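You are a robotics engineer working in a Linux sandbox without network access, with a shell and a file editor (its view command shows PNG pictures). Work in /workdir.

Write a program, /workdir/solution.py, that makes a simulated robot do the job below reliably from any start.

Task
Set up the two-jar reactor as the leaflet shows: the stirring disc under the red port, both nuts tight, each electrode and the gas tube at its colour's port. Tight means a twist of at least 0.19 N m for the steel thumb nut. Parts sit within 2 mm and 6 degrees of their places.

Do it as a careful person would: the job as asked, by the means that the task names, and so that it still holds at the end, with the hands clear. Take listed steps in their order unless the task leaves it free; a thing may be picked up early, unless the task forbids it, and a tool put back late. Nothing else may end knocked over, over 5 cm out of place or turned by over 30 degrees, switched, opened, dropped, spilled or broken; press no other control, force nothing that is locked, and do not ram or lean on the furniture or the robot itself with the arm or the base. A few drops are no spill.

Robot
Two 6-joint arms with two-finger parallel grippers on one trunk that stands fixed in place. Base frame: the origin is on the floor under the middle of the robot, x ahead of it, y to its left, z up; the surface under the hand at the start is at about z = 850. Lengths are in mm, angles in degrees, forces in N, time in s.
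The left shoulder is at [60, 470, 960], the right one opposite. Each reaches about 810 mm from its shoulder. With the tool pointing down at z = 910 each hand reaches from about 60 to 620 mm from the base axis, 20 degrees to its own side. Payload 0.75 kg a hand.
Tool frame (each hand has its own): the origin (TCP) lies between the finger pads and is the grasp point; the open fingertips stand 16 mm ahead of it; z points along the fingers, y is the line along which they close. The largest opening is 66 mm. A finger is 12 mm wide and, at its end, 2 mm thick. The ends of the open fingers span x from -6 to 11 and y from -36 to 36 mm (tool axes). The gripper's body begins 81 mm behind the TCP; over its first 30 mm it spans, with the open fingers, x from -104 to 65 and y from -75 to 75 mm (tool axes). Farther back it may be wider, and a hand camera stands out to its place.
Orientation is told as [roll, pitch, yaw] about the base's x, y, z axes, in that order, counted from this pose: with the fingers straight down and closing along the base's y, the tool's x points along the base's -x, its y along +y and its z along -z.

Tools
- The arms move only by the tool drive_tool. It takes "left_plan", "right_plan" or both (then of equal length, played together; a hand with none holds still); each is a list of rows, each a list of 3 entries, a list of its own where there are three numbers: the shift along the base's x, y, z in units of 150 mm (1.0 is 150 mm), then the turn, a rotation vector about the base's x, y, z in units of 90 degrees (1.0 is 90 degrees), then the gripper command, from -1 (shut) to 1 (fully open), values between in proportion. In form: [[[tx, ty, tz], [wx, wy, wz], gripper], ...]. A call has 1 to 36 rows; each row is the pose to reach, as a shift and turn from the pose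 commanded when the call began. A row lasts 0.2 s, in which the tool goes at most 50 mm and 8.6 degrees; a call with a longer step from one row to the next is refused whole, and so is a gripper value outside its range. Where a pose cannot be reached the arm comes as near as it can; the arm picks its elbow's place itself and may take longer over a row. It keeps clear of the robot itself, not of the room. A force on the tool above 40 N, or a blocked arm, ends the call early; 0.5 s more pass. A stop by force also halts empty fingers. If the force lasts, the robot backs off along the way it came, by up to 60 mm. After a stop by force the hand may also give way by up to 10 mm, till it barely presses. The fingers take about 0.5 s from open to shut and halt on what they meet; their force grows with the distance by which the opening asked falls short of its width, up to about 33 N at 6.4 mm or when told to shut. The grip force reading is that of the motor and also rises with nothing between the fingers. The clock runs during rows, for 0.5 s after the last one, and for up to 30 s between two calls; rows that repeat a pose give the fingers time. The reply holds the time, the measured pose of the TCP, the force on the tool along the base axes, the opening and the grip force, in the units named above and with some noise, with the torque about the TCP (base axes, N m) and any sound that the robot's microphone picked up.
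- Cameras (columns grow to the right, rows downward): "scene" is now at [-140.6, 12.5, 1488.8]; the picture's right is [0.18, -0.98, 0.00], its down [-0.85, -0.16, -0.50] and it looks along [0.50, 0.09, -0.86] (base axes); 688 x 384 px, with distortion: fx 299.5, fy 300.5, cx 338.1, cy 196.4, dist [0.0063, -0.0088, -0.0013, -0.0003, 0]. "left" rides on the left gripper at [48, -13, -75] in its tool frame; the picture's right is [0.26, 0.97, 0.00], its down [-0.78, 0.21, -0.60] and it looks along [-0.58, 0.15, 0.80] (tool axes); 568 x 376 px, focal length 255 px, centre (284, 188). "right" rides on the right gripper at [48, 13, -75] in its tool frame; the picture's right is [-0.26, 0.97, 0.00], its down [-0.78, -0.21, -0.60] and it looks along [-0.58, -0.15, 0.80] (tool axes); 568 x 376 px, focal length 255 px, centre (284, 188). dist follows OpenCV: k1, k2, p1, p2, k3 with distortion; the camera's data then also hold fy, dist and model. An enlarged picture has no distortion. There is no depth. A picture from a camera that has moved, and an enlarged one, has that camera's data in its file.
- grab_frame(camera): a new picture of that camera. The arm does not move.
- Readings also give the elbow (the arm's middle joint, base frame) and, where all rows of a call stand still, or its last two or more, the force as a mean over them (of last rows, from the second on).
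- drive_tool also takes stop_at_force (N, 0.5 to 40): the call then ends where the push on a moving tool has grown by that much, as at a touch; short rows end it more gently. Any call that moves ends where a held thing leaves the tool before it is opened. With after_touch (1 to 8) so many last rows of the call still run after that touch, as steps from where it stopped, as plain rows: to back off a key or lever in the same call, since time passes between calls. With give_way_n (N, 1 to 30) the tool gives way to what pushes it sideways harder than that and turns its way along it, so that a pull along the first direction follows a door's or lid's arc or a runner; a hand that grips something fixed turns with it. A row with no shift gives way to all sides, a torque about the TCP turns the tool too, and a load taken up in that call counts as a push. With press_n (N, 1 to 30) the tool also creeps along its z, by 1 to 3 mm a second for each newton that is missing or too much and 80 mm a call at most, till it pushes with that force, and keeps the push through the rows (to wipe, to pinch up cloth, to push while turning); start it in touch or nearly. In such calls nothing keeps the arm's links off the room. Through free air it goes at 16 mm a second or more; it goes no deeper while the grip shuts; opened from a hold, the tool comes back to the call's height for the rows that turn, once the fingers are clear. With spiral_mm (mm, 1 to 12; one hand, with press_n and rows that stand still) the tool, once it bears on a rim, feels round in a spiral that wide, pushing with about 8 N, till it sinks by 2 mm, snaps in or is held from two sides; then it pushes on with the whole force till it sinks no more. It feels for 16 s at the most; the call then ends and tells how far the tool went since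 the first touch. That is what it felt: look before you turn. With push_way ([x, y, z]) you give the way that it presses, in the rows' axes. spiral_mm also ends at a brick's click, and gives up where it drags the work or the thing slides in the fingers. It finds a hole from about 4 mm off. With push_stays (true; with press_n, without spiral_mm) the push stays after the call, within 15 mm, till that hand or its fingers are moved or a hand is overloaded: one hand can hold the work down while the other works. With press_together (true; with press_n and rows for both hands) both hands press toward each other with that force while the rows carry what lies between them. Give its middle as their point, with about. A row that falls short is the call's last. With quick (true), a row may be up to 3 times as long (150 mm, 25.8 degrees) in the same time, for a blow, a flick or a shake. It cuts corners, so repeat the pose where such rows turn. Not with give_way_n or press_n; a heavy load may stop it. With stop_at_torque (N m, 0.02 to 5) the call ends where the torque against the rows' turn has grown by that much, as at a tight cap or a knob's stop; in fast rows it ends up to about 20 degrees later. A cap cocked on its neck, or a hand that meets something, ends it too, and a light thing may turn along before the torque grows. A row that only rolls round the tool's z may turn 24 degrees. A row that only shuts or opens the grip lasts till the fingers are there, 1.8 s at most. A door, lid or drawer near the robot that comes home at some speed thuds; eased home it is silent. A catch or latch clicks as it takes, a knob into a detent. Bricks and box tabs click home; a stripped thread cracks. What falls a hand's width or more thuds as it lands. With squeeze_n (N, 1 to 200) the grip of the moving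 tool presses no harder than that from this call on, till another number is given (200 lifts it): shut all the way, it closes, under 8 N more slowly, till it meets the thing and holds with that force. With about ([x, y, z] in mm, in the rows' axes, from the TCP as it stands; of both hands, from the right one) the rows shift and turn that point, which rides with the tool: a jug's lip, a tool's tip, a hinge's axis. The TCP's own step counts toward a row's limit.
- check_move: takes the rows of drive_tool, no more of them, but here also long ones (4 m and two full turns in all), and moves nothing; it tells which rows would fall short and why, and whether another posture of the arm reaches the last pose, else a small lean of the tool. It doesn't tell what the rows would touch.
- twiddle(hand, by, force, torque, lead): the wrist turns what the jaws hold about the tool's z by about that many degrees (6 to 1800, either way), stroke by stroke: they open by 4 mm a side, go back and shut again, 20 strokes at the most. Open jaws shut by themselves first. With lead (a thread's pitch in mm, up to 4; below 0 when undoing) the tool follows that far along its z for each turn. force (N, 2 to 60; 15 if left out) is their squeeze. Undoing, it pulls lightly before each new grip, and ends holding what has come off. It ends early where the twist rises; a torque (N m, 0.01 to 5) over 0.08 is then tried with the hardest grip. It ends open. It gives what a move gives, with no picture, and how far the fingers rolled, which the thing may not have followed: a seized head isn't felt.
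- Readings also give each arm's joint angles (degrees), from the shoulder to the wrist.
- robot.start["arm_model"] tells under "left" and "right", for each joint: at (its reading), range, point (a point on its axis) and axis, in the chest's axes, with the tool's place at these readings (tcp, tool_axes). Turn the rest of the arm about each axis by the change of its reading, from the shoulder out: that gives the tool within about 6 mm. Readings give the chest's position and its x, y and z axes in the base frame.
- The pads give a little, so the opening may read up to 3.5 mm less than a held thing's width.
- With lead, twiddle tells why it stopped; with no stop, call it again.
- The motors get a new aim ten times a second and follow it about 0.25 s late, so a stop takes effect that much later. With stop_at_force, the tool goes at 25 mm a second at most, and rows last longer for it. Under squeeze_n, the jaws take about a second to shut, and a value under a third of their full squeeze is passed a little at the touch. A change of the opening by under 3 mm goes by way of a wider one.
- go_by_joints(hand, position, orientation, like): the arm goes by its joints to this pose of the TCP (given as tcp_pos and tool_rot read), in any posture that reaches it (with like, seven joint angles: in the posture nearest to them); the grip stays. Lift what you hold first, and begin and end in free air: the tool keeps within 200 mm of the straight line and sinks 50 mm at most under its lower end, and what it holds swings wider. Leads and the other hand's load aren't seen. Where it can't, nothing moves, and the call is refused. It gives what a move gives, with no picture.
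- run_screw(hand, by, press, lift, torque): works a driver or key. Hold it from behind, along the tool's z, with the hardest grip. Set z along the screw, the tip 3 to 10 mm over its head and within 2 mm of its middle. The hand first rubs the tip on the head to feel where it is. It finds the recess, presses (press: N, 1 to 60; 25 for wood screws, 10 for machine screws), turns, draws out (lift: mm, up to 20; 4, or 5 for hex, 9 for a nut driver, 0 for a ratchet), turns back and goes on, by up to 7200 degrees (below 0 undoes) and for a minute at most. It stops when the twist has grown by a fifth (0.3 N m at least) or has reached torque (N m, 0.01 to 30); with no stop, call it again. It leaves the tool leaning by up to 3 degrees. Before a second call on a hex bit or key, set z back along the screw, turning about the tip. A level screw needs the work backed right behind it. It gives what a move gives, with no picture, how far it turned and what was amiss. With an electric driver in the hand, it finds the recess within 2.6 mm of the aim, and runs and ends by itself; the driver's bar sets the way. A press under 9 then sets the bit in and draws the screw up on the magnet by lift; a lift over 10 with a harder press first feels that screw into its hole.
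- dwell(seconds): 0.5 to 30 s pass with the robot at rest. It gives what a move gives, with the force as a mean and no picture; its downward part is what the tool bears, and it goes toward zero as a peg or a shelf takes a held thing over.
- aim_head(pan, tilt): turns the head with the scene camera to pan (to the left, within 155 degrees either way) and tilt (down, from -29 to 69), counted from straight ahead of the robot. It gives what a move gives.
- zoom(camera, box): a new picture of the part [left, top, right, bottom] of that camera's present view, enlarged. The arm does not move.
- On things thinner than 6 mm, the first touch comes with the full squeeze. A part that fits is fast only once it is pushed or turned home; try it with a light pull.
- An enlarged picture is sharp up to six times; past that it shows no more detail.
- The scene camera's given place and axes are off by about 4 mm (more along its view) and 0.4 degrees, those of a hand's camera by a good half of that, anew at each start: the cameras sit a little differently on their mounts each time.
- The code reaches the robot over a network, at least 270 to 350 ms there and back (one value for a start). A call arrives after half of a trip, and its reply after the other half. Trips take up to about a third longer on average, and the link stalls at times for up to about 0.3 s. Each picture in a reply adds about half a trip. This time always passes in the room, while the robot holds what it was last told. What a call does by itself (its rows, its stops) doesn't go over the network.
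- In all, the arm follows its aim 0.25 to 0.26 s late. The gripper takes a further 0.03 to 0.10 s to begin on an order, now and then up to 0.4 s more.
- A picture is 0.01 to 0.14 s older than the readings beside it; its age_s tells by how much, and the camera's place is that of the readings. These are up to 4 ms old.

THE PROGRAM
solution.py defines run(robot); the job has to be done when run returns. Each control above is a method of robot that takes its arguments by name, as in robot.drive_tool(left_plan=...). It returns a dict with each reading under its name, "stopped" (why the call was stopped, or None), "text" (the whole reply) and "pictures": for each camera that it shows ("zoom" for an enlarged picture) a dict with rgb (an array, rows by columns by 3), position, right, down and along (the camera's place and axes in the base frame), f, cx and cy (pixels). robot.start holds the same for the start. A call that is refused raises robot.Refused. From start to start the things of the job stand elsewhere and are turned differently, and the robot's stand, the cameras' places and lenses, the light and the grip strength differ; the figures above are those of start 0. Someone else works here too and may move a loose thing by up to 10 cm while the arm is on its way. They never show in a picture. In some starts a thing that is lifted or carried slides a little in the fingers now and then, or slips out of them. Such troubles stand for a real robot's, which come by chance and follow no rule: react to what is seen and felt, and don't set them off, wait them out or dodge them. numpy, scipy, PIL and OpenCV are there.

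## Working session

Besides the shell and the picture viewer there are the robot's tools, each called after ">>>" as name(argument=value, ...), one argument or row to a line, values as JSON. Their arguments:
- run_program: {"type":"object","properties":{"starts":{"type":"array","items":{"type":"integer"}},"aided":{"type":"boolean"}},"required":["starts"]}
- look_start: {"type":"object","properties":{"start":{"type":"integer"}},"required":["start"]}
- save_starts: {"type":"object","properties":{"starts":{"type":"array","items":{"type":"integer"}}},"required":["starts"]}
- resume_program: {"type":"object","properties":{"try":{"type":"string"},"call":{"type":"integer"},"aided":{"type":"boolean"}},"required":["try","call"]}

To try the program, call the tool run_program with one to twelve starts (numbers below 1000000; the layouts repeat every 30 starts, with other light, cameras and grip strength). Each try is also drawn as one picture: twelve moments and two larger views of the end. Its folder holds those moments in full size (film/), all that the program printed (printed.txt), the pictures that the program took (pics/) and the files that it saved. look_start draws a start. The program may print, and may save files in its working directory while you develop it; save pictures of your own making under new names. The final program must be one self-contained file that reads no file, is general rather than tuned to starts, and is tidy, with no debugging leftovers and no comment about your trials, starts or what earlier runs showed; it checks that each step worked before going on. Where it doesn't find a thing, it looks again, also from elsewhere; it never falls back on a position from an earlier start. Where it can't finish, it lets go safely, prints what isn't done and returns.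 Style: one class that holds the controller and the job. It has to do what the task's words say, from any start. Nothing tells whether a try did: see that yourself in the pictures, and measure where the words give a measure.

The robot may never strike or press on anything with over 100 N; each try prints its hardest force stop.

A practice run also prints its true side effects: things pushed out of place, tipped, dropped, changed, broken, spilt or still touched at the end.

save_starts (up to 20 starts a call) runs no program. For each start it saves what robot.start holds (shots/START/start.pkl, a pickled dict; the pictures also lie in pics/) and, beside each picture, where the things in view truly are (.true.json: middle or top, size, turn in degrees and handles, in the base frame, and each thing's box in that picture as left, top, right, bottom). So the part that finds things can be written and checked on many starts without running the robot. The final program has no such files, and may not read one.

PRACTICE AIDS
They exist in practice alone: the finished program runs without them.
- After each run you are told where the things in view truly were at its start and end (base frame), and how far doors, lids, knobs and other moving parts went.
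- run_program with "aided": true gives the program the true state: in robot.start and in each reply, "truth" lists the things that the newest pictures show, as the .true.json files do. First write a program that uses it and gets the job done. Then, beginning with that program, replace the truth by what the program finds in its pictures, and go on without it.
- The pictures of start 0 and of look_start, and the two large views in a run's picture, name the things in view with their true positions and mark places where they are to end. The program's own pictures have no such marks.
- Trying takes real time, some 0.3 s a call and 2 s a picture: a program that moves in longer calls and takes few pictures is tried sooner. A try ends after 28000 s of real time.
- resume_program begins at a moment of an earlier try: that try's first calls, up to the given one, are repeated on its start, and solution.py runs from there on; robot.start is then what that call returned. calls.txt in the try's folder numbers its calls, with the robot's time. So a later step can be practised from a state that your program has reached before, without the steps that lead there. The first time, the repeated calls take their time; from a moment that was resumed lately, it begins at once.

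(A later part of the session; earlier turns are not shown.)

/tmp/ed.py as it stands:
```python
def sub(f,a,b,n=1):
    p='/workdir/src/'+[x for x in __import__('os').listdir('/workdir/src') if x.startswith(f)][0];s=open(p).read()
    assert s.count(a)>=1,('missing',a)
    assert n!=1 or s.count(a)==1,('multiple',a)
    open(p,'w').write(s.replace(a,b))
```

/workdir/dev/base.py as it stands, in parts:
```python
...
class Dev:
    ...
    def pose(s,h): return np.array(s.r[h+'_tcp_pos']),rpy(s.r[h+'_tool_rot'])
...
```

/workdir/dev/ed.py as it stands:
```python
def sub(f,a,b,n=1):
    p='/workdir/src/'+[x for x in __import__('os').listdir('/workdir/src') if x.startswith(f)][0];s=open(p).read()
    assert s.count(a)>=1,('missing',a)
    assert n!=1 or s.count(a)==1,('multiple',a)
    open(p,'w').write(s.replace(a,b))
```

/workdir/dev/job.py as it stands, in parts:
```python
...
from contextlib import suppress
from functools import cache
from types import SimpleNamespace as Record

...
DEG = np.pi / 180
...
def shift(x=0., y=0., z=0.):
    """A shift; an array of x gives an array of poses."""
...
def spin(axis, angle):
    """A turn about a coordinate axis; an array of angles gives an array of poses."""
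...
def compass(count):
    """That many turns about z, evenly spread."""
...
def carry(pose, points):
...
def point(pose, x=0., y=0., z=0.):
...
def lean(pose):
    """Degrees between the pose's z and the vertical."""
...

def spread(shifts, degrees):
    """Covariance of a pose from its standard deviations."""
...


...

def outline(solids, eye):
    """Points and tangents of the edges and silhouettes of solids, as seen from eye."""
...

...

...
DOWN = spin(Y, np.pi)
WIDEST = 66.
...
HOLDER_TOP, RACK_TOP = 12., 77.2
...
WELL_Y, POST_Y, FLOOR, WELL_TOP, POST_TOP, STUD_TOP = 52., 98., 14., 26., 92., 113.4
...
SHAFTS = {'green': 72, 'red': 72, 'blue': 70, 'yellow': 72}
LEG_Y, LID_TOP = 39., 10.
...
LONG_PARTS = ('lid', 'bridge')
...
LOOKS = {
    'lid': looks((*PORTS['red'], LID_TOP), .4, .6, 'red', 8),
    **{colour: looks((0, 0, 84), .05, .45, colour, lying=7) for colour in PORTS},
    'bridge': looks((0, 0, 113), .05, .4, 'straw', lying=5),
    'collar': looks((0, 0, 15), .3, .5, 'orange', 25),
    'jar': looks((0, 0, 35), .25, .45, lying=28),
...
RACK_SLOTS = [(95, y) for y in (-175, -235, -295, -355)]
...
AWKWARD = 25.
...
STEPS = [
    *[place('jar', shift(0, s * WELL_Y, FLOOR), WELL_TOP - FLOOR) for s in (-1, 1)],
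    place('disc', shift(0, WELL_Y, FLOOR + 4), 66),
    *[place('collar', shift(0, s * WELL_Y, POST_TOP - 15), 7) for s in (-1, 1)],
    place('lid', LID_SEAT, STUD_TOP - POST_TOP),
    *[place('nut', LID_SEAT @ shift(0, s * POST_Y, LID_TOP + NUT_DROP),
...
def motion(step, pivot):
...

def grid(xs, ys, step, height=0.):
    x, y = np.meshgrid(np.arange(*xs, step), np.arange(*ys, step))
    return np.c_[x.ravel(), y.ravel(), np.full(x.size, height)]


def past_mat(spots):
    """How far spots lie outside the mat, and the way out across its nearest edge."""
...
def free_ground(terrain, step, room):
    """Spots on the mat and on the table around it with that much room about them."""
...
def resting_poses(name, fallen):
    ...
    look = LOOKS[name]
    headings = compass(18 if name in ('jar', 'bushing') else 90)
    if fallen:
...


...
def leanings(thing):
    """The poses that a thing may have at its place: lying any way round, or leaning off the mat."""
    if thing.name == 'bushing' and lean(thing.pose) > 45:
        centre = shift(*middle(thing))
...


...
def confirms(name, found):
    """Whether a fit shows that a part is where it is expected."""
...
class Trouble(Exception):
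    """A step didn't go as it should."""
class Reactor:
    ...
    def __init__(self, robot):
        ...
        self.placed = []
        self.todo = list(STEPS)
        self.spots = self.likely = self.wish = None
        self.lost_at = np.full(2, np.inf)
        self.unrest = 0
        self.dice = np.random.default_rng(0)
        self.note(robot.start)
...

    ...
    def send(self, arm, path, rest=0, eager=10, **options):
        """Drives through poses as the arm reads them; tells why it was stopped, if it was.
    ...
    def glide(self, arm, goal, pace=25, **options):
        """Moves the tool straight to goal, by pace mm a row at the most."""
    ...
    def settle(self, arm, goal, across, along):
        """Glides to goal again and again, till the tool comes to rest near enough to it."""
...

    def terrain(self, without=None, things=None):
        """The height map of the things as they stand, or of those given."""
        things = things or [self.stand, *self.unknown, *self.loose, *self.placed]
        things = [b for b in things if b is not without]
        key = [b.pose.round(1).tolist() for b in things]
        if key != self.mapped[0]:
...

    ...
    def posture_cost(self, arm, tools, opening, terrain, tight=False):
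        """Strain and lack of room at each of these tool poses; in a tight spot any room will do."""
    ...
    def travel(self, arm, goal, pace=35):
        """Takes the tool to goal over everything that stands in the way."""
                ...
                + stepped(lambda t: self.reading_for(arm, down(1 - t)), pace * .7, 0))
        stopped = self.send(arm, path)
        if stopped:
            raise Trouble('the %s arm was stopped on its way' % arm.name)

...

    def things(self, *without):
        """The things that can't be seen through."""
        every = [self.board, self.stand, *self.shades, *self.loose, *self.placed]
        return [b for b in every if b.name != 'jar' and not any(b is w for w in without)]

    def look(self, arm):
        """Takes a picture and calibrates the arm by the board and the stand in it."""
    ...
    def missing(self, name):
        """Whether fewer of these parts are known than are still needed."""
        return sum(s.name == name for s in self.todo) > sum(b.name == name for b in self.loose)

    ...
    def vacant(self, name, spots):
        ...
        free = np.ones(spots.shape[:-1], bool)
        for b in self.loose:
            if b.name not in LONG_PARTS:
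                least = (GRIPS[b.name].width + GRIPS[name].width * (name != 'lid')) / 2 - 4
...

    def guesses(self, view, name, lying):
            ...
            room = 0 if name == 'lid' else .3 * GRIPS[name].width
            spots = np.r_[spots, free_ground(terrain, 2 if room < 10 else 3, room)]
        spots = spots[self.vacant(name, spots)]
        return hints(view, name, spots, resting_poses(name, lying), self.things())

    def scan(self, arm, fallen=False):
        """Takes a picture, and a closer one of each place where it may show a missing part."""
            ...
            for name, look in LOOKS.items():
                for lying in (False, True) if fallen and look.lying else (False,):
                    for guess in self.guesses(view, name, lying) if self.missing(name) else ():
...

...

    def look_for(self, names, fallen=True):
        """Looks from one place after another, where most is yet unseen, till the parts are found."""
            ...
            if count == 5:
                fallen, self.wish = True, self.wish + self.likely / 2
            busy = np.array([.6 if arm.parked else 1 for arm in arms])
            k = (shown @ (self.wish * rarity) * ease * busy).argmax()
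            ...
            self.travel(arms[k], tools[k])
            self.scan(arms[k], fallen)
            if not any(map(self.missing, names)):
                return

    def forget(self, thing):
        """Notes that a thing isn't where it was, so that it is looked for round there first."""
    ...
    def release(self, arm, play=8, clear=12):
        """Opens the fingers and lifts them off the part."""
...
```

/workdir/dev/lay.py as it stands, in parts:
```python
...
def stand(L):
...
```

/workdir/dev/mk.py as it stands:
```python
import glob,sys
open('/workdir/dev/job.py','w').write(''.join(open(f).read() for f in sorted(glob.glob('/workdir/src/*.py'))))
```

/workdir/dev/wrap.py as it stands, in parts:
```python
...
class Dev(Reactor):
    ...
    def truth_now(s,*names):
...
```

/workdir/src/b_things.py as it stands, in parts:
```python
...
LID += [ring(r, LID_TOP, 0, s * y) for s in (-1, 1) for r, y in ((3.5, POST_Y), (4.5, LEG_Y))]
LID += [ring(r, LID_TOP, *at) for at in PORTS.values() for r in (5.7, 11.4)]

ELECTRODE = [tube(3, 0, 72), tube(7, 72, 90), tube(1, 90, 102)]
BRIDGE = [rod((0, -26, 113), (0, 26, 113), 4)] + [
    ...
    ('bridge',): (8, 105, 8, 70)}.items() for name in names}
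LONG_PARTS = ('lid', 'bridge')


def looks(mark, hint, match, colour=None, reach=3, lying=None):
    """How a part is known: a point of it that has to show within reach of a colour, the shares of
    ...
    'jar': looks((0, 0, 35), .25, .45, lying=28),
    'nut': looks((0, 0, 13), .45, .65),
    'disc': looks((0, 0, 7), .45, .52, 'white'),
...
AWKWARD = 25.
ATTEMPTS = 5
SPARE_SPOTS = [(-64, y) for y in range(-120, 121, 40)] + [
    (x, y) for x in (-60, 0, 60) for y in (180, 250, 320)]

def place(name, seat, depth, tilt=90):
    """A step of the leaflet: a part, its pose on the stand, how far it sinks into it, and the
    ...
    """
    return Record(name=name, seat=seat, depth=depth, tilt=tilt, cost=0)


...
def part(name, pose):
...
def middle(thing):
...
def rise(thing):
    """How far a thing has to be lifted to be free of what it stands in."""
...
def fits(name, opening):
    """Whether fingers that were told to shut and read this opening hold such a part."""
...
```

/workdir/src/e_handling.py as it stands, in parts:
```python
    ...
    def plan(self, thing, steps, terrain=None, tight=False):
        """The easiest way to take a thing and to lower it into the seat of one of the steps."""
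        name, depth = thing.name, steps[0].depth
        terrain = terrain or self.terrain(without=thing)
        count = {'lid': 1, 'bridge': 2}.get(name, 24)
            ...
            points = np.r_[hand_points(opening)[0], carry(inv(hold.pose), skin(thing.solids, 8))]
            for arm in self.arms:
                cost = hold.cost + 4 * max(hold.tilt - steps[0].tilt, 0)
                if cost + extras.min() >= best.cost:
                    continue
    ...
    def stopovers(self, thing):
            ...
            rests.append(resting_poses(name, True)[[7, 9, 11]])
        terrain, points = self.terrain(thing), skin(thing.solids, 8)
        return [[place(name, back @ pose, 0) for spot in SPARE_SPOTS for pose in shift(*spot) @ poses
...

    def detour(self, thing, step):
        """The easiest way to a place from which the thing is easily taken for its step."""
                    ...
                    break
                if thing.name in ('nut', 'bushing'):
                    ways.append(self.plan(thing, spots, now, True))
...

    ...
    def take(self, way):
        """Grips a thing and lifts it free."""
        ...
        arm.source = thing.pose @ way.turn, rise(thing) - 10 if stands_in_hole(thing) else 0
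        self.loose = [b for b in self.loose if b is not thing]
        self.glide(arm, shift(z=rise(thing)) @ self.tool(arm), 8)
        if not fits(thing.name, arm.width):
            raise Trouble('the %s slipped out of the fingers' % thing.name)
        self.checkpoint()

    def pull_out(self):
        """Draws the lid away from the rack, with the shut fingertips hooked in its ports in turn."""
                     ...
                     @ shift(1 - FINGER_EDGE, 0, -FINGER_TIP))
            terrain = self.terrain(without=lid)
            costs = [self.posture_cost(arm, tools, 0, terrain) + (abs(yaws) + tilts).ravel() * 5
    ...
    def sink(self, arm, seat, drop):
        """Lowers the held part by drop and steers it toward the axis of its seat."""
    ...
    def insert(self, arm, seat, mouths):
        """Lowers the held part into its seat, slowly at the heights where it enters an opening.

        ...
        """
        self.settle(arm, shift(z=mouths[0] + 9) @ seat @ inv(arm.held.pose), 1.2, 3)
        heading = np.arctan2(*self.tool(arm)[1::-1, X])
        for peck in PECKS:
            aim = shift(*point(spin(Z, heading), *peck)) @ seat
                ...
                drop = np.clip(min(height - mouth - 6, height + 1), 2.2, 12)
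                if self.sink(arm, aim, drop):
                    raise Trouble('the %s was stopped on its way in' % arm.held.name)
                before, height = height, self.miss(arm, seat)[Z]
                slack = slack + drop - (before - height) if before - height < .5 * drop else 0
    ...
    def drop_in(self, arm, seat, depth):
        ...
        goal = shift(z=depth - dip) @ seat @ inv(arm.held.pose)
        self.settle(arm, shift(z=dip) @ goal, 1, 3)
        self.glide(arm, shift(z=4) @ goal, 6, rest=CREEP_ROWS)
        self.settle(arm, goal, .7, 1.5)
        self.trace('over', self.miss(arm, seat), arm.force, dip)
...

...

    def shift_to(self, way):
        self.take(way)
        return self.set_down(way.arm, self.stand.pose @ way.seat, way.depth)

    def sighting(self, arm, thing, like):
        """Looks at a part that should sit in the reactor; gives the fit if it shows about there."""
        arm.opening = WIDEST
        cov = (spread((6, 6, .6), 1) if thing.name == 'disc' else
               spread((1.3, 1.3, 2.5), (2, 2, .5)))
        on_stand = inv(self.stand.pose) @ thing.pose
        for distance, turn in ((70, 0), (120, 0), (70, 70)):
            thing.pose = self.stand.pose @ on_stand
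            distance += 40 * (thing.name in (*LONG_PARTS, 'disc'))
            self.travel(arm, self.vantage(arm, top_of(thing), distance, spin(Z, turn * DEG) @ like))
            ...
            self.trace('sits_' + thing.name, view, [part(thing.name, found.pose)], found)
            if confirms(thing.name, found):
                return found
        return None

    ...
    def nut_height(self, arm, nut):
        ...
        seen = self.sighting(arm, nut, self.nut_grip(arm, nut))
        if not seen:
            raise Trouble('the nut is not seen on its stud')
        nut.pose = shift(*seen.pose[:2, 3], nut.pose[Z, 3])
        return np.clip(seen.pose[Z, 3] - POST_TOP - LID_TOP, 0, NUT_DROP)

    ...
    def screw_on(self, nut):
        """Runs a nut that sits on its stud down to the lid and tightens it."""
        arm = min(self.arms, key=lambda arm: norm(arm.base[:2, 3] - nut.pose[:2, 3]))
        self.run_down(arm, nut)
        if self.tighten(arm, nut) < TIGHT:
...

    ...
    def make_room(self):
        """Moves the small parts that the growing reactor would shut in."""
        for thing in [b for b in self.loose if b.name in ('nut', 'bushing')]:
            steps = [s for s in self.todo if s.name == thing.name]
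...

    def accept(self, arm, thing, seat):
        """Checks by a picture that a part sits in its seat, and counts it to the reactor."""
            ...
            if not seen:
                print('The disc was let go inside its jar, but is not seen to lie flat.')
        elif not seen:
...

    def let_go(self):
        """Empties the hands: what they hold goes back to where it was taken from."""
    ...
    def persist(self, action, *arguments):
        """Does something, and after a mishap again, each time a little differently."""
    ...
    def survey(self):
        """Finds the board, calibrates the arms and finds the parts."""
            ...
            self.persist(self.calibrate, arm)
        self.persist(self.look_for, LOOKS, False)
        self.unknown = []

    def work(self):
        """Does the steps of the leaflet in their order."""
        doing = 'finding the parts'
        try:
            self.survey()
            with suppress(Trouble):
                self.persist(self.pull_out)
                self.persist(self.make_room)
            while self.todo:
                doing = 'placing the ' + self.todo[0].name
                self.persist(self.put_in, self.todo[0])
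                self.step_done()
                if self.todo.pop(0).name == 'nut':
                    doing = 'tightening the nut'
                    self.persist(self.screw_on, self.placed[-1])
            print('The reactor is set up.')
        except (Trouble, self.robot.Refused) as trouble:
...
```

View /workdir/runs/029_start7/film.png

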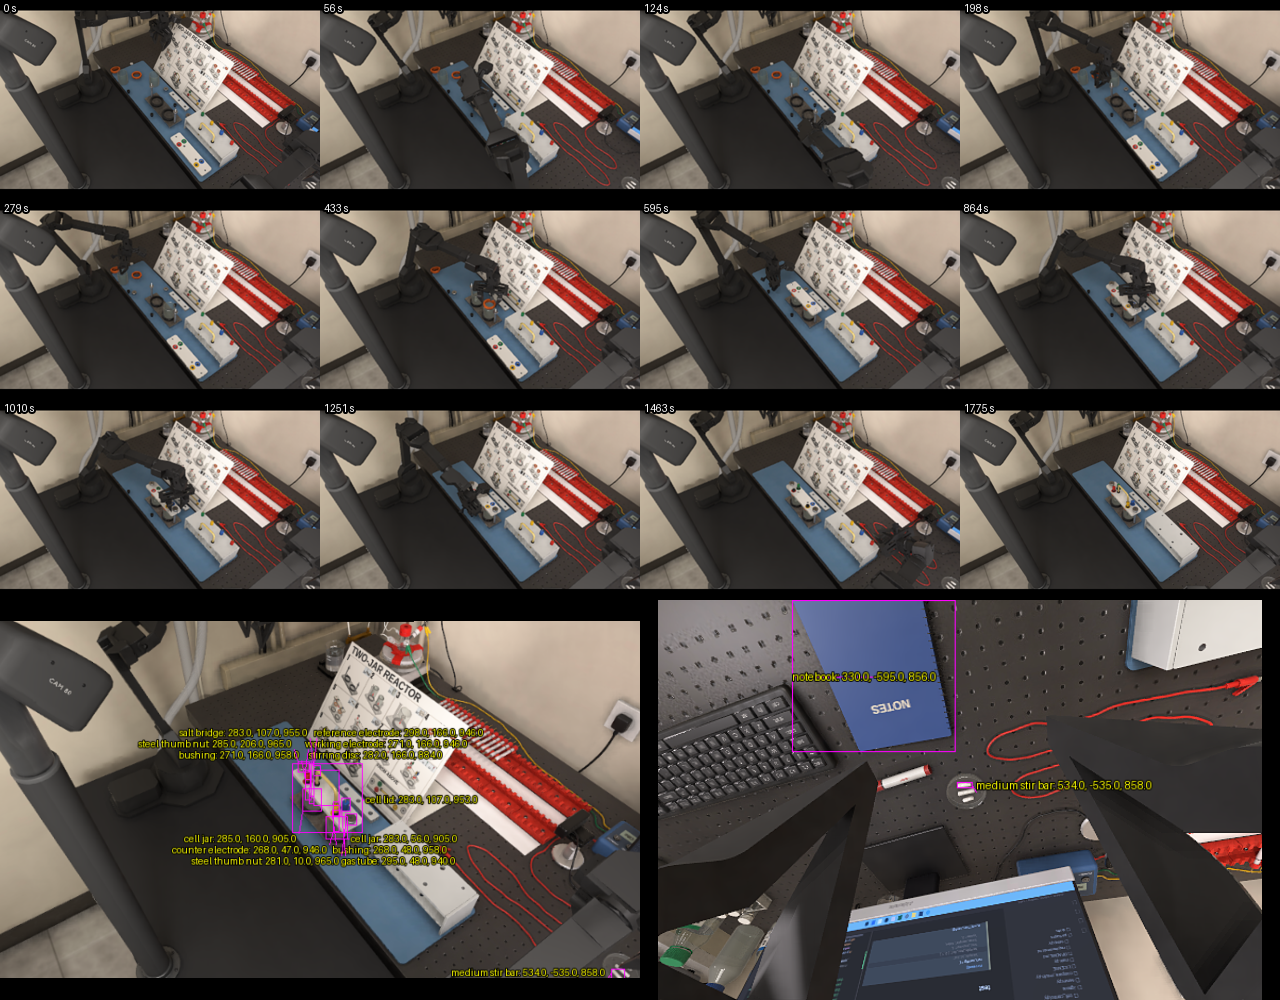

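```bash
cd /workdir/dev; cat > p3.py <<'EOF'
from ed import sub
# lying parts are looked for once they have been lost
sub('d','''        self.lost_at = np.full(2, np.inf)
''','''        self.lost_at = np.full(2, np.inf)
        self.upset = set()
''')
sub('d','''    def scan(self, arm, fallen=False):''','''    def scan(self, arm):''')
sub('d','''                for lying in (False, True) if fallen and look.lying else (False,):''','''                for lying in (False, True) if name in self.upset and look.lying else (False,):''')
sub('d','''    def look_for(self, names, fallen=True):''','''    def look_for(self, names):''')
sub('d','''                fallen, self.wish = True, self.wish + self.likely / 2
''','''                self.upset.add('bushing')
                self.wish += self.likely / 2
''')
sub('d','''            self.scan(arms[k], fallen)
            if not any(map(self.missing, names)):
                return
''','''            self.scan(arms[k])
            if not any(map(self.missing, names)):
                return
        self.upset.update(names)
''')
sub('e','self.persist(self.look_for, LOOKS, False)','self.persist(self.look_for, LOOKS)')
sub('d','''        self.loose = [b for b in self.loose if b is not thing]
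        self.lost_at = middle(thing)[:2]
''','''        self.loose, self.placed = without(self.loose, thing), without(self.placed, thing)
        self.lost_at = middle(thing)[:2]
        self.upset.add(thing.name)
''')
sub('d','''            spots = np.r_[spots, free_ground(terrain, 2 if room < 10 else 3, room)]
''','''            spots = np.r_[spots, free_ground(terrain, 2 if room < 10 else 3, room)]
            if name in self.upset and name in SMALL_PARTS:
                lids = [b for b in self.loose + self.placed if b.name == 'lid']
                spots = np.vstack([spots, *(carry(lid.pose, LID_FACE) for lid in lids)])
''')
sub('d','''        for b in self.loose:
            if b.name not in LONG_PARTS:''','''        for b in self.loose + [b for b in self.placed if b.name in SMALL_PARTS]:
            if b.name not in LONG_PARTS:''')
sub('c','''def grid(xs, ys, step, height=0.):
    x, y = np.meshgrid(np.arange(*xs, step), np.arange(*ys, step))
    return np.c_[x.ravel(), y.ravel(), np.full(x.size, height)]


''','')
sub('a','''def spread(shifts, degrees):''','''def grid(xs, ys, step, height=0.):
    x, y = np.meshgrid(np.arange(*xs, step), np.arange(*ys, step))
    return np.c_[x.ravel(), y.ravel(), np.full(x.size, height)]


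def spread(shifts, degrees):''')
sub('a','''def outline(solids, eye):''','''def without(bodies, *some):
    return [b for b in bodies if not any(b is one for one in some)]


def outline(solids, eye):''')
sub('b','''ELECTRODE = [tube''','''LID_FACE = grid((-26, 27), (-108, 109), 2, LID_TOP)

ELECTRODE = [tube''')
sub('b','''(5.7, 11.4)]

LID_FACE''','''(5.7, 11.4)]
LID_FACE''')
sub('b','''LONG_PARTS = ('lid', 'bridge')
''','''LONG_PARTS, SMALL_PARTS = ('lid', 'bridge'), ('nut', 'bushing')
''')
sub('b',"looks((0, 0, 13), .45, .65)","looks((0, 0, 13), .45, .65, lying=12.7)")
sub('c',"if thing.name == 'bushing' and lean(thing.pose) > 45:","if thing.name in SMALL_PARTS and lean(thing.pose) > 45:")
sub('c',"compass(18 if name in ('jar', 'bushing') else 90)","compass(18 if name in ('jar', *SMALL_PARTS) else 90)")
sub('e',"if thing.name in ('nut', 'bushing'):","if thing.name in SMALL_PARTS:")
sub('e',"if b.name in ('nut', 'bushing')]:","if b.name in SMALL_PARTS]:")
sub('d','''    def terrain(self, without=None, things=None):
        """The height map of the things as they stand, or of those given."""
        things = things or [self.stand, *self.unknown, *self.loose, *self.placed]
        things = [b for b in things if b is not without]
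''','''    def terrain(self, but=None, things=None):
        """The height map of the things as they stand, or of those given, but for one."""
        things = without(things or [self.stand, *self.unknown, *self.loose, *self.placed], but)
''')
sub('e','self.terrain(without=thing)','self.terrain(thing)')
sub('e','self.terrain(without=lid)','self.terrain(lid)')
sub('d','''    def things(self, *without):
        """The things that can't be seen through."""
        every = [self.board, self.stand, *self.shades, *self.loose, *self.placed]
        return [b for b in every if b.name != 'jar' and not any(b is w for w in without)]
''','''    def things(self, *but):
        """The things that can't be seen through, but for some."""
        every = [self.board, self.stand, *self.shades, *self.loose, *self.placed]
        return [b for b in without(every, *but) if b.name != 'jar']
''')
# slips
sub('d','''        stopped = self.send(arm, path)
        if stopped:
''','''        if self.send(arm, path):
            self.check_hold(arm)
''')
sub('d','''    def terrain(self, but=None''','''    def check_hold(self, arm):
        if arm.held and not fits(arm.held.name, arm.width):
            raise Trouble('the %s slipped out of the fingers' % arm.held.name)

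    def terrain(self, but=None''')
sub('e','''        self.loose = [b for b in self.loose if b is not thing]
        self.glide(arm, shift(z=rise(thing)) @ self.tool(arm), 8)
        if not fits(thing.name, arm.width):
            raise Trouble('the %s slipped out of the fingers' % thing.name)
''','''        self.loose = without(self.loose, thing)
        self.glide(arm, shift(z=rise(thing)) @ self.tool(arm), 8)
        self.check_hold(arm)
''')
sub('e','''                if self.sink(arm, aim, drop):
                    raise''','''                if self.sink(arm, aim, drop):
                    self.check_hold(arm)
                    raise''')
sub('e','''        self.settle(arm, shift(z=dip) @ goal, 1, 3)
''','''        self.settle(arm, shift(z=dip) @ goal, 1, 3)
        self.check_hold(arm)
''')
sub('e','''@ inv(arm.held.pose), 1.2, 3)
''','''@ inv(arm.held.pose), 1.2, 3)
        self.check_hold(arm)
''')
# the disc and the flow of the steps
sub('b','''    return Record(name=name, seat=seat, depth=depth, tilt=tilt, cost=0)''','''    return Record(name=name, seat=seat, depth=depth, tilt=tilt, cost=0, rocked=False, part=None)''')
sub('b',"ATTEMPTS = 5\n","ATTEMPTS = 5\nFLAT_MATCH = .55\n")
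sub('d',"self.todo = list(STEPS)","self.todo = [copy(step) for step in STEPS]")
sub('a',"from functools import cache\n","from copy import copy\nfrom functools import cache\n")
sub('e','''    def shift_to(self, way):
        self.take(way)
''','''    def rock(self, arm):
        """Tips the held jar to four sides in free air, so that a disc on its edge falls over."""
        tips = np.array([np.eye(4)] + [spin(axis, s * 42 * DEG) for axis in (X, Y) for s in (-1, 1)])
        places = shift(*grid((-150, 51), (-250, 251), 50, 150).T)[:, None] @ compass(12)
        tools = places.reshape(-1, 1, 4, 4) @ tips @ inv(arm.held.pose)
        costs = self.posture_cost(arm, tools.reshape(-1, 4, 4), WIDEST, self.terrain())
        upright, *tipped = tools[np.minimum(costs, 1e4).reshape(-1, len(tips)).sum(1).argmin()]
        self.travel(arm, upright)
        for tool in tipped:
            self.travel(arm, tool)
            self.travel(arm, upright)

    def shift_to(self, way, rocked=False):
        self.take(way)
        if rocked:
            self.rock(way.arm)
''')
sub('e','''        cov = (spread((6, 6, .6), 1) if thing.name == 'disc' else
               spread((1.3, 1.3, 2.5), (2, 2, .5)))
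''','''        disc = thing.name == 'disc'
        cov = spread((8, 8, .6), 1) if disc else spread((1.3, 1.3, 2.5), (2, 2, .5))
''')
sub('e','''            distance += 40 * (thing.name in (*LONG_PARTS, 'disc'))''','''            distance += 40 * (disc or thing.name in LONG_PARTS)''')
sub('e','''            if confirms(thing.name, found):
                return found''','''            if confirms(thing.name, found) and (not disc or found.score > FLAT_MATCH):
                return found''')
sub('e','''        if not seen:
            raise Trouble('the nut is not seen on its stud')''','''        if not seen:
            self.forget(nut)
            raise Trouble('the nut is not seen on its stud')''')
sub('e','''        arm = min(self.arms, key=lambda arm: norm(arm.base[:2, 3] - nut.pose[:2, 3]))
        self.run_down''','''        arm = self.nearer_arm(nut.pose)
        self.run_down''')
sub('e','''    def sighting(self, arm, thing, like):''','''    def nearer_arm(self, pose):
        return min(self.arms, key=lambda arm: norm(arm.base[:2, 3] - pose[:2, 3]))

    def sighting(self, arm, thing, like):''')
s=open('/workdir/src/e_handling.py').read()
a=s.index('    def accept(self, arm, thing, seat):');b=s.index('    def let_go(self):')
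s=s[:a]+'''    def check_seated(self, arm, thing):
        """Makes sure by a picture that a part sits where it was put."""
        seen = self.sighting(arm, thing, self.tool(arm))
        if not seen:
            self.forget(thing)
            raise Trouble('the %s is not seen in its place' % thing.name)
        aside = abs(seen.step[:2]).max() * (thing.name != 'disc')
        if max(aside, seen.step[Z]) > 2.5 or norm(seen.step[3:5]) > 5 * DEG:
            thing.pose = seen.pose
            raise Trouble('the %s does not sit right' % thing.name)

    def count_in(self, step, thing, seat):
        """Counts a part to the reactor."""
        step.part = part(thing.name, self.stand.pose @ seat)
        self.loose = without(self.loose, thing)
        self.placed.append(step.part)

    def fell_in(self, step):
        """Whether a part that was lost near its seat is seen to sit there."""
        thing, wish = part(step.name, self.stand.pose @ step.seat), self.wish
        if not self.missing(step.name) or norm(thing.pose[:2, 3] - self.lost_at) > 40:
            return False
        self.loose.append(thing)
        try:
            self.check_seated(self.nearer_arm(thing.pose), thing)
        except Trouble:
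            self.wish = wish
            return False
        self.count_in(step, thing, step.seat)
        return True

    def put_in(self, step):
        """Fetches a part, by way of a better place if it lies awkwardly, and seats it."""
        self.look_for([step.name])
        things = [b for b in self.loose if b.name == step.name]
        if not things:
            raise Trouble('a %s is not found' % step.name)
        self.pull_out()
        seat = point(self.stand.pose @ step.seat)
        things = [b for b in things if norm(point(b.pose) - seat) < 20] or things
        way = min((self.plan(thing, [step]) for thing in things), key=lambda way: way.cost)
        if step.name == 'disc' and lean(way.thing.pose) > 5:
            way.cost += 2 * AWKWARD
        if way.cost > AWKWARD:
            other = min((self.detour(thing, step) for thing in things), key=lambda way: way.cost)
            if other.cost + 10 < way.cost:
                way = self.plan(self.shift_to(other), [step])
        if way.cost == np.inf:
            raise Trouble('there is no way to take the ' + step.name)
        thing = self.shift_to(way, step.rocked)
        if step.name != 'disc':
            self.check_seated(way.arm, thing)
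        self.count_in(step, thing, way.seat)

    def lay_flat(self, disc):
        """Has the disc's jar rocked and seated again till the disc is seen to lie flat."""
        arm = self.nearer_arm(disc.pose)
        for again in (True, True, False):
            if self.sighting(arm, disc, DOWN):
                return
            if again:
                jar = min((b for b in self.placed if b.name == 'jar'),
                          key=lambda jar: norm(point(jar.pose) - point(disc.pose)))
                self.placed = without(self.placed, jar)
                self.loose.append(jar)
                self.todo.insert(0, copy(STEPS[1]))
                self.todo[0].rocked = True
                self.persist(self.do_step)
        self.doubts.append('the disc was let go inside its jar, but is not seen to lie flat')

    def do_step(self):
        """Does the next step of the leaflet, or what is left of it."""
        step = self.todo[0]
        if not any(b is step.part for b in self.placed) and not self.fell_in(step):
            self.put_in(step)
        if step.name == 'disc':
            self.lay_flat(step.part)
        if step.name == 'nut':
            self.screw_on(step.part)
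        self.step_done()
        self.todo.pop(0)

'''+s[b:]
a=s.index('    def work(self):');b=s.index('        for arm in self.arms:\n            with suppress(Trouble, self.robot.Refused):\n                self.park')
s=s[:a]+'''    def work(self):
        """Does the steps of the leaflet in their order."""
        try:
            self.survey()
            with suppress(Trouble):
                self.persist(self.pull_out)
                self.persist(self.make_room)
            while self.todo:
                self.persist(self.do_step)
            print('The reactor is set up.', *self.doubts)
        except (Trouble, self.robot.Refused) as trouble:
            print('Stopped: %s.' % trouble, *self.doubts)
            print('Not done:', ', '.join(step.name for step in self.todo))
'''+s[b:]
s=s.replace("'the disc was let go inside its jar, but is not seen to lie flat'","'The disc was let go inside its jar, but is not seen to lie flat.'")
open('/workdir/src/e_handling.py','w').write(s)
sub('d',"        self.upset = set()\n","        self.upset = set()\n        self.doubts = []\n")
EOF
python3 p3.py; python3 mk.py; grep -n "todo" ../src/*.py
```

```text
../src/d_robot.py:24:        self.todo = [copy(step) for step in STEPS]
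../src/d_robot.py:376:        return sum(s.name == name for s in self.todo) > sum(b.name == name for b in self.loose)
../src/e_handling.py:50:        before = self.todo[:[s is step for s in self.todo].index(True)]
../src/e_handling.py:483:            steps = [s for s in self.todo if s.name == thing.name]
../src/e_handling.py:556:                self.todo.insert(0, copy(STEPS[1]))
../src/e_handling.py:557:                self.todo[0].rocked = True
../src/e_handling.py:563:        step = self.todo[0]
../src/e_handling.py:571:        self.todo.pop(0)
../src/e_handling.py:624:            while self.todo:
../src/e_handling.py:629:            print('Not done:', ', '.join(step.name for step in self.todo))
```

```bash
cd /workdir/dev; cat > p4.py <<'EOF'
from ed import sub
s=open('/workdir/src/e_handling.py').read()
a=s.index('    def lay_flat(self, disc):');b=s.index('    def let_go(self):')
s=s[:a]+'''    def rock_first(self, disc):
        """Puts a step before the others, in which the disc's jar is rocked and seated again."""
        jar = min((b for b in self.placed if b.name == 'jar'),
                  key=lambda jar: norm(point(jar.pose) - point(disc.pose)))
        self.placed = without(self.placed, jar)
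        self.loose.append(jar)
        self.todo.insert(0, place('jar', inv(self.stand.pose) @ jar.pose, WELL_TOP - FLOOR))
        self.todo[0].rocked = True
        self.rockings += 1

    def do_step(self):
        """Does the next step of the leaflet, or what is left of it."""
        step = self.todo[0]
        if not any(b is step.part for b in self.placed) and not self.fell_in(step):
            self.put_in(step)
        if step.name == 'nut':
            self.screw_on(step.part)
        if step.name == 'disc':
            arm = self.nearer_arm(step.part.pose)
            if not self.sighting(arm, step.part, self.tool(arm)):
                if self.rockings < 2:
                    return self.rock_first(step.part)
                print('The disc was let go inside its jar, but is not seen to lie flat.')
        self.step_done()
        self.todo.pop(0)

'''+s[b:]
s=s.replace(", *self.doubts","")
s=s.replace("print('The reactor is set up.')","print('All steps of the leaflet are done.')")
open('/workdir/src/e_handling.py','w').write(s)
sub('d',"        self.doubts = []\n","        self.rockings = 0\n")
sub('d','''        """Whether fewer of these parts are known than are still needed."""
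        return sum(s.name == name for s in self.todo) > sum(b.name == name for b in self.loose)''','''        """Whether fewer of these parts are known than are needed."""
        return (sum(step.name == name for step in STEPS)
                > sum(b.name == name for b in self.loose + self.placed))''')
EOF
python3 p4.py; python3 mk.py; ls ../runs/029_start7/ck*.pkl | tr '\n' ' '; cd ../runs; cat 029_start*/log.txt | grep -a sits_ | awk '{print $3, $5}' | sort | awk '{a[$1]=a[$1]" "$2} END{for(k in a) print k, a[k]}' | cut -c1-200; cd ../dev; timeout 500 python3 sim.py 16
```

```text
../runs/029_start7/ck101.pkl ../runs/029_start7/ck124.pkl ../runs/029_start7/ck134.pkl ../runs/029_start7/ck162.pkl ../runs/029_start7/ck173.pkl ../runs/029_start7/ck192.pkl ../runs/029_start7/ck202.pkl ../runs/029_start7/ck223.pkl ../runs/029_start7/ck233.pkl ../runs/029_start7/ck254.pkl ../runs/029_start7/ck270.pkl ../runs/029_start7/ck291.pkl ../runs/029_start7/ck302.pkl ../runs/029_start7/ck324.pkl ../runs/029_start7/ck330.pkl ../runs/029_start7/ck39.pkl ../runs/029_start7/ck437.pkl ../runs/029_start7/ck488.pkl ../runs/029_start7/ck495.pkl ../runs/029_start7/ck603.pkl ../runs/029_start7/ck627.pkl ../runs/029_start7/ck649.pkl ../runs/029_start7/ck695.pkl ../runs/029_start7/ck706.pkl ../runs/029_start7/ck732.pkl ../runs/029_start7/ck745.pkl ../runs/029_start7/ck770.pkl ../runs/029_start7/ck782.pkl ../runs/029_start7/ck80.pkl ../runs/029_start7/ck813.pkl ../runs/029_start7/ck826.pkl ../runs/029_start7/ck861.pkl ../runs/029_start7/ck872.pkl ../runs/029_start7/ck901.pkl ../runs/029_start7/ck912.pkl ../runs/029_start7/ck950.pkl sits_red  0.54 0.59 0.65 0.71 0.71 0.74 0.75 0.77 0.77
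sits_lid  0.80 0.81 0.89 0.89 0.94 0.94 0.95 0.95 0.96 0.96 0.98
sits_disc  0.37 0.48 0.63 0.63 0.69 0.73 0.76 0.76 0.77 0.81 0.85
sits_bridge  0.61 0.66 0.70 0.72 0.73 0.75 0.77 0.81
sits_green  0.54 0.60 0.64 0.68 0.74 0.75 0.76 0.88 0.88
sits_bushing  0.28 0.30 0.41 0.61 0.67 0.69 0.70 0.71 0.72 0.73 0.73 0.75 0.76 0.76 0.79 0.80 0.80 0.80 0.81 0.81 0.81 0.82 0.82 0.85 0.86 0.88 0.89 0.92 0.95 1.00
sits_collar  0.72 0.74 0.74 0.75 0.76 0.76 0.76 0.76 0.77 0.77 0.77 0.78 0.79 0.80 0.80 0.80 0.80 0.80 0.82 0.83
sits_jar  0.69 0.70 0.71 0.72 0.73 0.73 0.74 0.75 0.76 0.77 0.77 0.78 0.80 0.80 0.80 0.82 0.83 0.84 0.85 0.85
sits_yellow  0.54 0.55 0.58 0.59 0.63 0.64 0.64 0.65 0.75
sits_blue  0.58 0.60 0.62 0.66 0.69 0.79 0.79 0.90
sits_nut  0.06 0.07 0.07 0.08 0.08 0.09 0.10 0.13 0.15 0.16 0.16 0.21 0.45 0.48 0.48 0.49 0.53 0.53 0.54 0.54 0.54 0.54 0.55 0.55 0.56 0.57 0.57 0.57 0.57 0.57 0.58 0.58 0.58 0.58 0.58 0.58 0.58 0.58 
== 16 [385.0 110.0]
All steps of the leaflet are done.
pull2 pull3 bus:l30s24/41 nut:l-30/5 jar:l0/0 jar:l0/0 dis:l0/0 col:l-5/0 col:l0/0 lid:r-40/11 nut:l-5/0 nut:l15/1 bus:l0/0 bus:l5/0 bus:l5/0 gre:l-55/15 red:r-60/21 blu:r35/6 yel:r-40/8 bri:r-55/14 | calls 604 pics 158 t 1192 cpu 74
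```

```bash
cd /workdir/dev; cat > p5.py <<'EOF'
from ed import sub
sub('b','''def looks(mark, hint, match, colour=None, reach=3, lying=None):
    """How a part is known: a point of it that has to show within reach of a colour, the shares of
    its outline that have to lie on edges from afar and from near, and how high that point is when
    the part lies on its side.
    """
    return Record(mark=np.array(mark, float), hint=hint, match=match, colour=colour, reach=reach,
                  lying=lying)
''','''def looks(mark, hint, match, colour=None, reach=3, lying=None, expected=.42):
    """How a part is known: a point of it that has to show within reach of a colour, the shares of
    its outline that have to lie on edges from afar, from near and where it is expected, and how
    high that point is when the part lies on its side.
    """
    return Record(mark=np.array(mark, float), hint=hint, match=match, colour=colour, reach=reach,
                  lying=lying, expected=expected)
''')
sub('b',".05, .4, 'straw', lying=5)",".05, .4, 'straw', lying=5, expected=.4)")
sub('b',".45, .65, lying=12.7)",".45, .65, lying=12.7, expected=.36)")
sub('c',"found.score > min(LOOKS[name].match, .42)","found.score > LOOKS[name].expected")
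EOF
python3 p5.py; python3 mk.py
cat >> wrap.py <<'EOF'
def old_state(robot,f,cls=None):
    """Loads a checkpoint of an earlier version and fills in what is new."""
    s=(cls or Dev)(robot,f);s.most=5
    for k,v in dict(upset=set(),rockings=0).items(): s.__dict__.setdefault(k,v)
    for t in s.todo: t.__dict__.setdefault('rocked',False);t.__dict__.setdefault('part',None)
    return s
EOF
cat > ../solution.py <<'EOF'
import sys; sys.path.insert(0,'/workdir/dev')
from wrap import *
def run(robot):
    s=old_state(robot,'/workdir/runs/029_start7/ck192.pkl')
    s.todo[0].part=s.placed[-1]
    while s.todo[0].name in ('disc','jar'): s.persist(s.do_step)
EOF
```

```text
(no output)
```

>>> resume_program(
  try="029_start7",
  call=192,
  aided=true,
)

```text
start 7: the program ran to its end; ended at 385 s after 3 calls; force stops 0; side effects: none; picture: runs/034_start7/film.png
truly, at the start (base frame, mm): cell jar middle [221.0, 399.0, 891.0], turned 99.0 degrees; sealing collar middle [229.0, 507.0, 862.0], turned 49.0 degrees; cell jar middle [355.0, 290.0, 891.0], turned -90.0 degrees; sealing collar middle [306.0, 397.0, 863.0], turned -152.0 degrees; stirring disc middle [338.0, 511.0, 855.0], turned -166.0 degrees; cell lid middle [243.0, -155.0, 861.0], turned -90.0 degrees; bushing middle [204.0, 311.0, 865.0], turned 76.0 degrees; bushing middle [220.0, 110.0, 865.0], turned 145.0 degrees; bushing middle [351.0, 96.0, 865.0], turned 137.0 degrees; working electrode middle [380.0, -245.0, 912.0], turned -90.0 degrees; reference electrode middle [380.0, -65.0, 912.0], turned -90.0 degrees; counter electrode middle [380.0, -125.0, 912.0], turned -90.0 degrees; gas tube middle [380.0, -185.0, 915.0], turned -90.0 degrees; salt bridge middle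 [322.0, -155.0, 930.0], turned -90.0 degrees; steel thumb nut middle [380.0, 215.0, 862.0], turned -90.0 degrees; steel thumb nut middle [365.0, 7.0, 862.0], turned 44.0 degrees
truly, at the end (base frame, mm): cell jar middle [285.0, 161.0, 905.0], turned -167.0 degrees; sealing collar middle [229.0, 506.0, 862.0], turned 49.0 degrees; cell jar middle [284.0, 57.0, 905.0], turned -44.0 degrees; sealing collar middle [306.0, 397.0, 863.0], turned -152.0 degrees; stirring disc middle [285.0, 161.0, 879.0], turned -166.0 degrees; cell lid middle [222.0, -156.0, 861.0], turned -91.0 degrees; bushing middle [204.0, 311.0, 865.0], turned 76.0 degrees; bushing middle [220.0, 110.0, 865.0], turned 145.0 degrees; bushing middle [351.0, 96.0, 865.0], turned 137.0 degrees; working electrode middle [380.0, -245.0, 912.0], turned -90.0 degrees; reference electrode middle [380.0, -65.0, 912.0], turned -90.0 degrees; counter electrode middle [380.0, -125.0, 912.0], turned -90.0 degrees; gas tube middle [380.0, -185.0, 915.0], turned -90.0 degrees; salt bridge middle [322.0, -155.0, 930.0], turned -90.0 degrees; steel thumb nut middle [380.0, 215.0, 862.0], turned -90.0 degrees; steel thumb nut middle [223.0, 290.0, 862.0], turned -46.0 degrees
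```

```bash
cd /workdir/dev; cat > x_rock.py <<'EOF'
from wrap import *
plain=job.holds
job.holds=lambda name,tight:[h for h in plain(name,tight) if name!='disc' or h.tilt==-30]
class XR(Dev):
    def drop_in(s,arm,seat,depth):
        goal=shift(z=depth+6)@seat@inv(arm.held.pose);c=point(goal@arm.held.pose,z=5)
        opts=[motion(np.r_[0,0,0,goal[:3,1]*a*DEG],c)@goal for a in (-70,70)]
        goal=max(opts,key=lambda t:-t[2,2])
        goal=min([shift(*c)@T@shift(*-c)@goal for T in compass(12)],key=lambda t:s.posture_cost(arm,t[None],22,s.terrain())[0])
        s.travel(arm,shift(z=30)@goal);s.settle(arm,goal,1,1.5);s.release(arm,2.5,30)
    def step_done(s): s.truth_now('disc','jar')
    def rock_first(s,disc):
        s.truth_now('disc');print('rock',[(t['centre'],t['tilt']) for t in s.robot.now if 'disc' in t['name']]);super().rock_first(disc)
    def trial(s):
        s.most=4;s.survey();s.todo.pop(0)
        while s.todo[0].name in ('disc','jar'): s.persist(s.do_step)
        print('end',[(t['centre'],t['tilt']) for t in s.robot.now if 'disc' in t['name']])
        for name in ('blue','red'):
            b=[x for x in s.loose if x.name==name][0];at=min(RACK_SLOTS,key=lambda at:norm(b.pose[:2,3]-at))
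            s.persist(lambda:s.shift_to(s.plan(b,[place(name,inv(s.stand.pose)@shift(*at,RACK_TOP-SHAFTS[name]),SHAFTS[name])])))
EOF
cat > ../solution.py <<'EOF'
import sys; sys.path.insert(0,'/workdir/dev')
from x_rock import *
def run(robot): XR(robot).trial()
EOF
```

```text
(no output)
```

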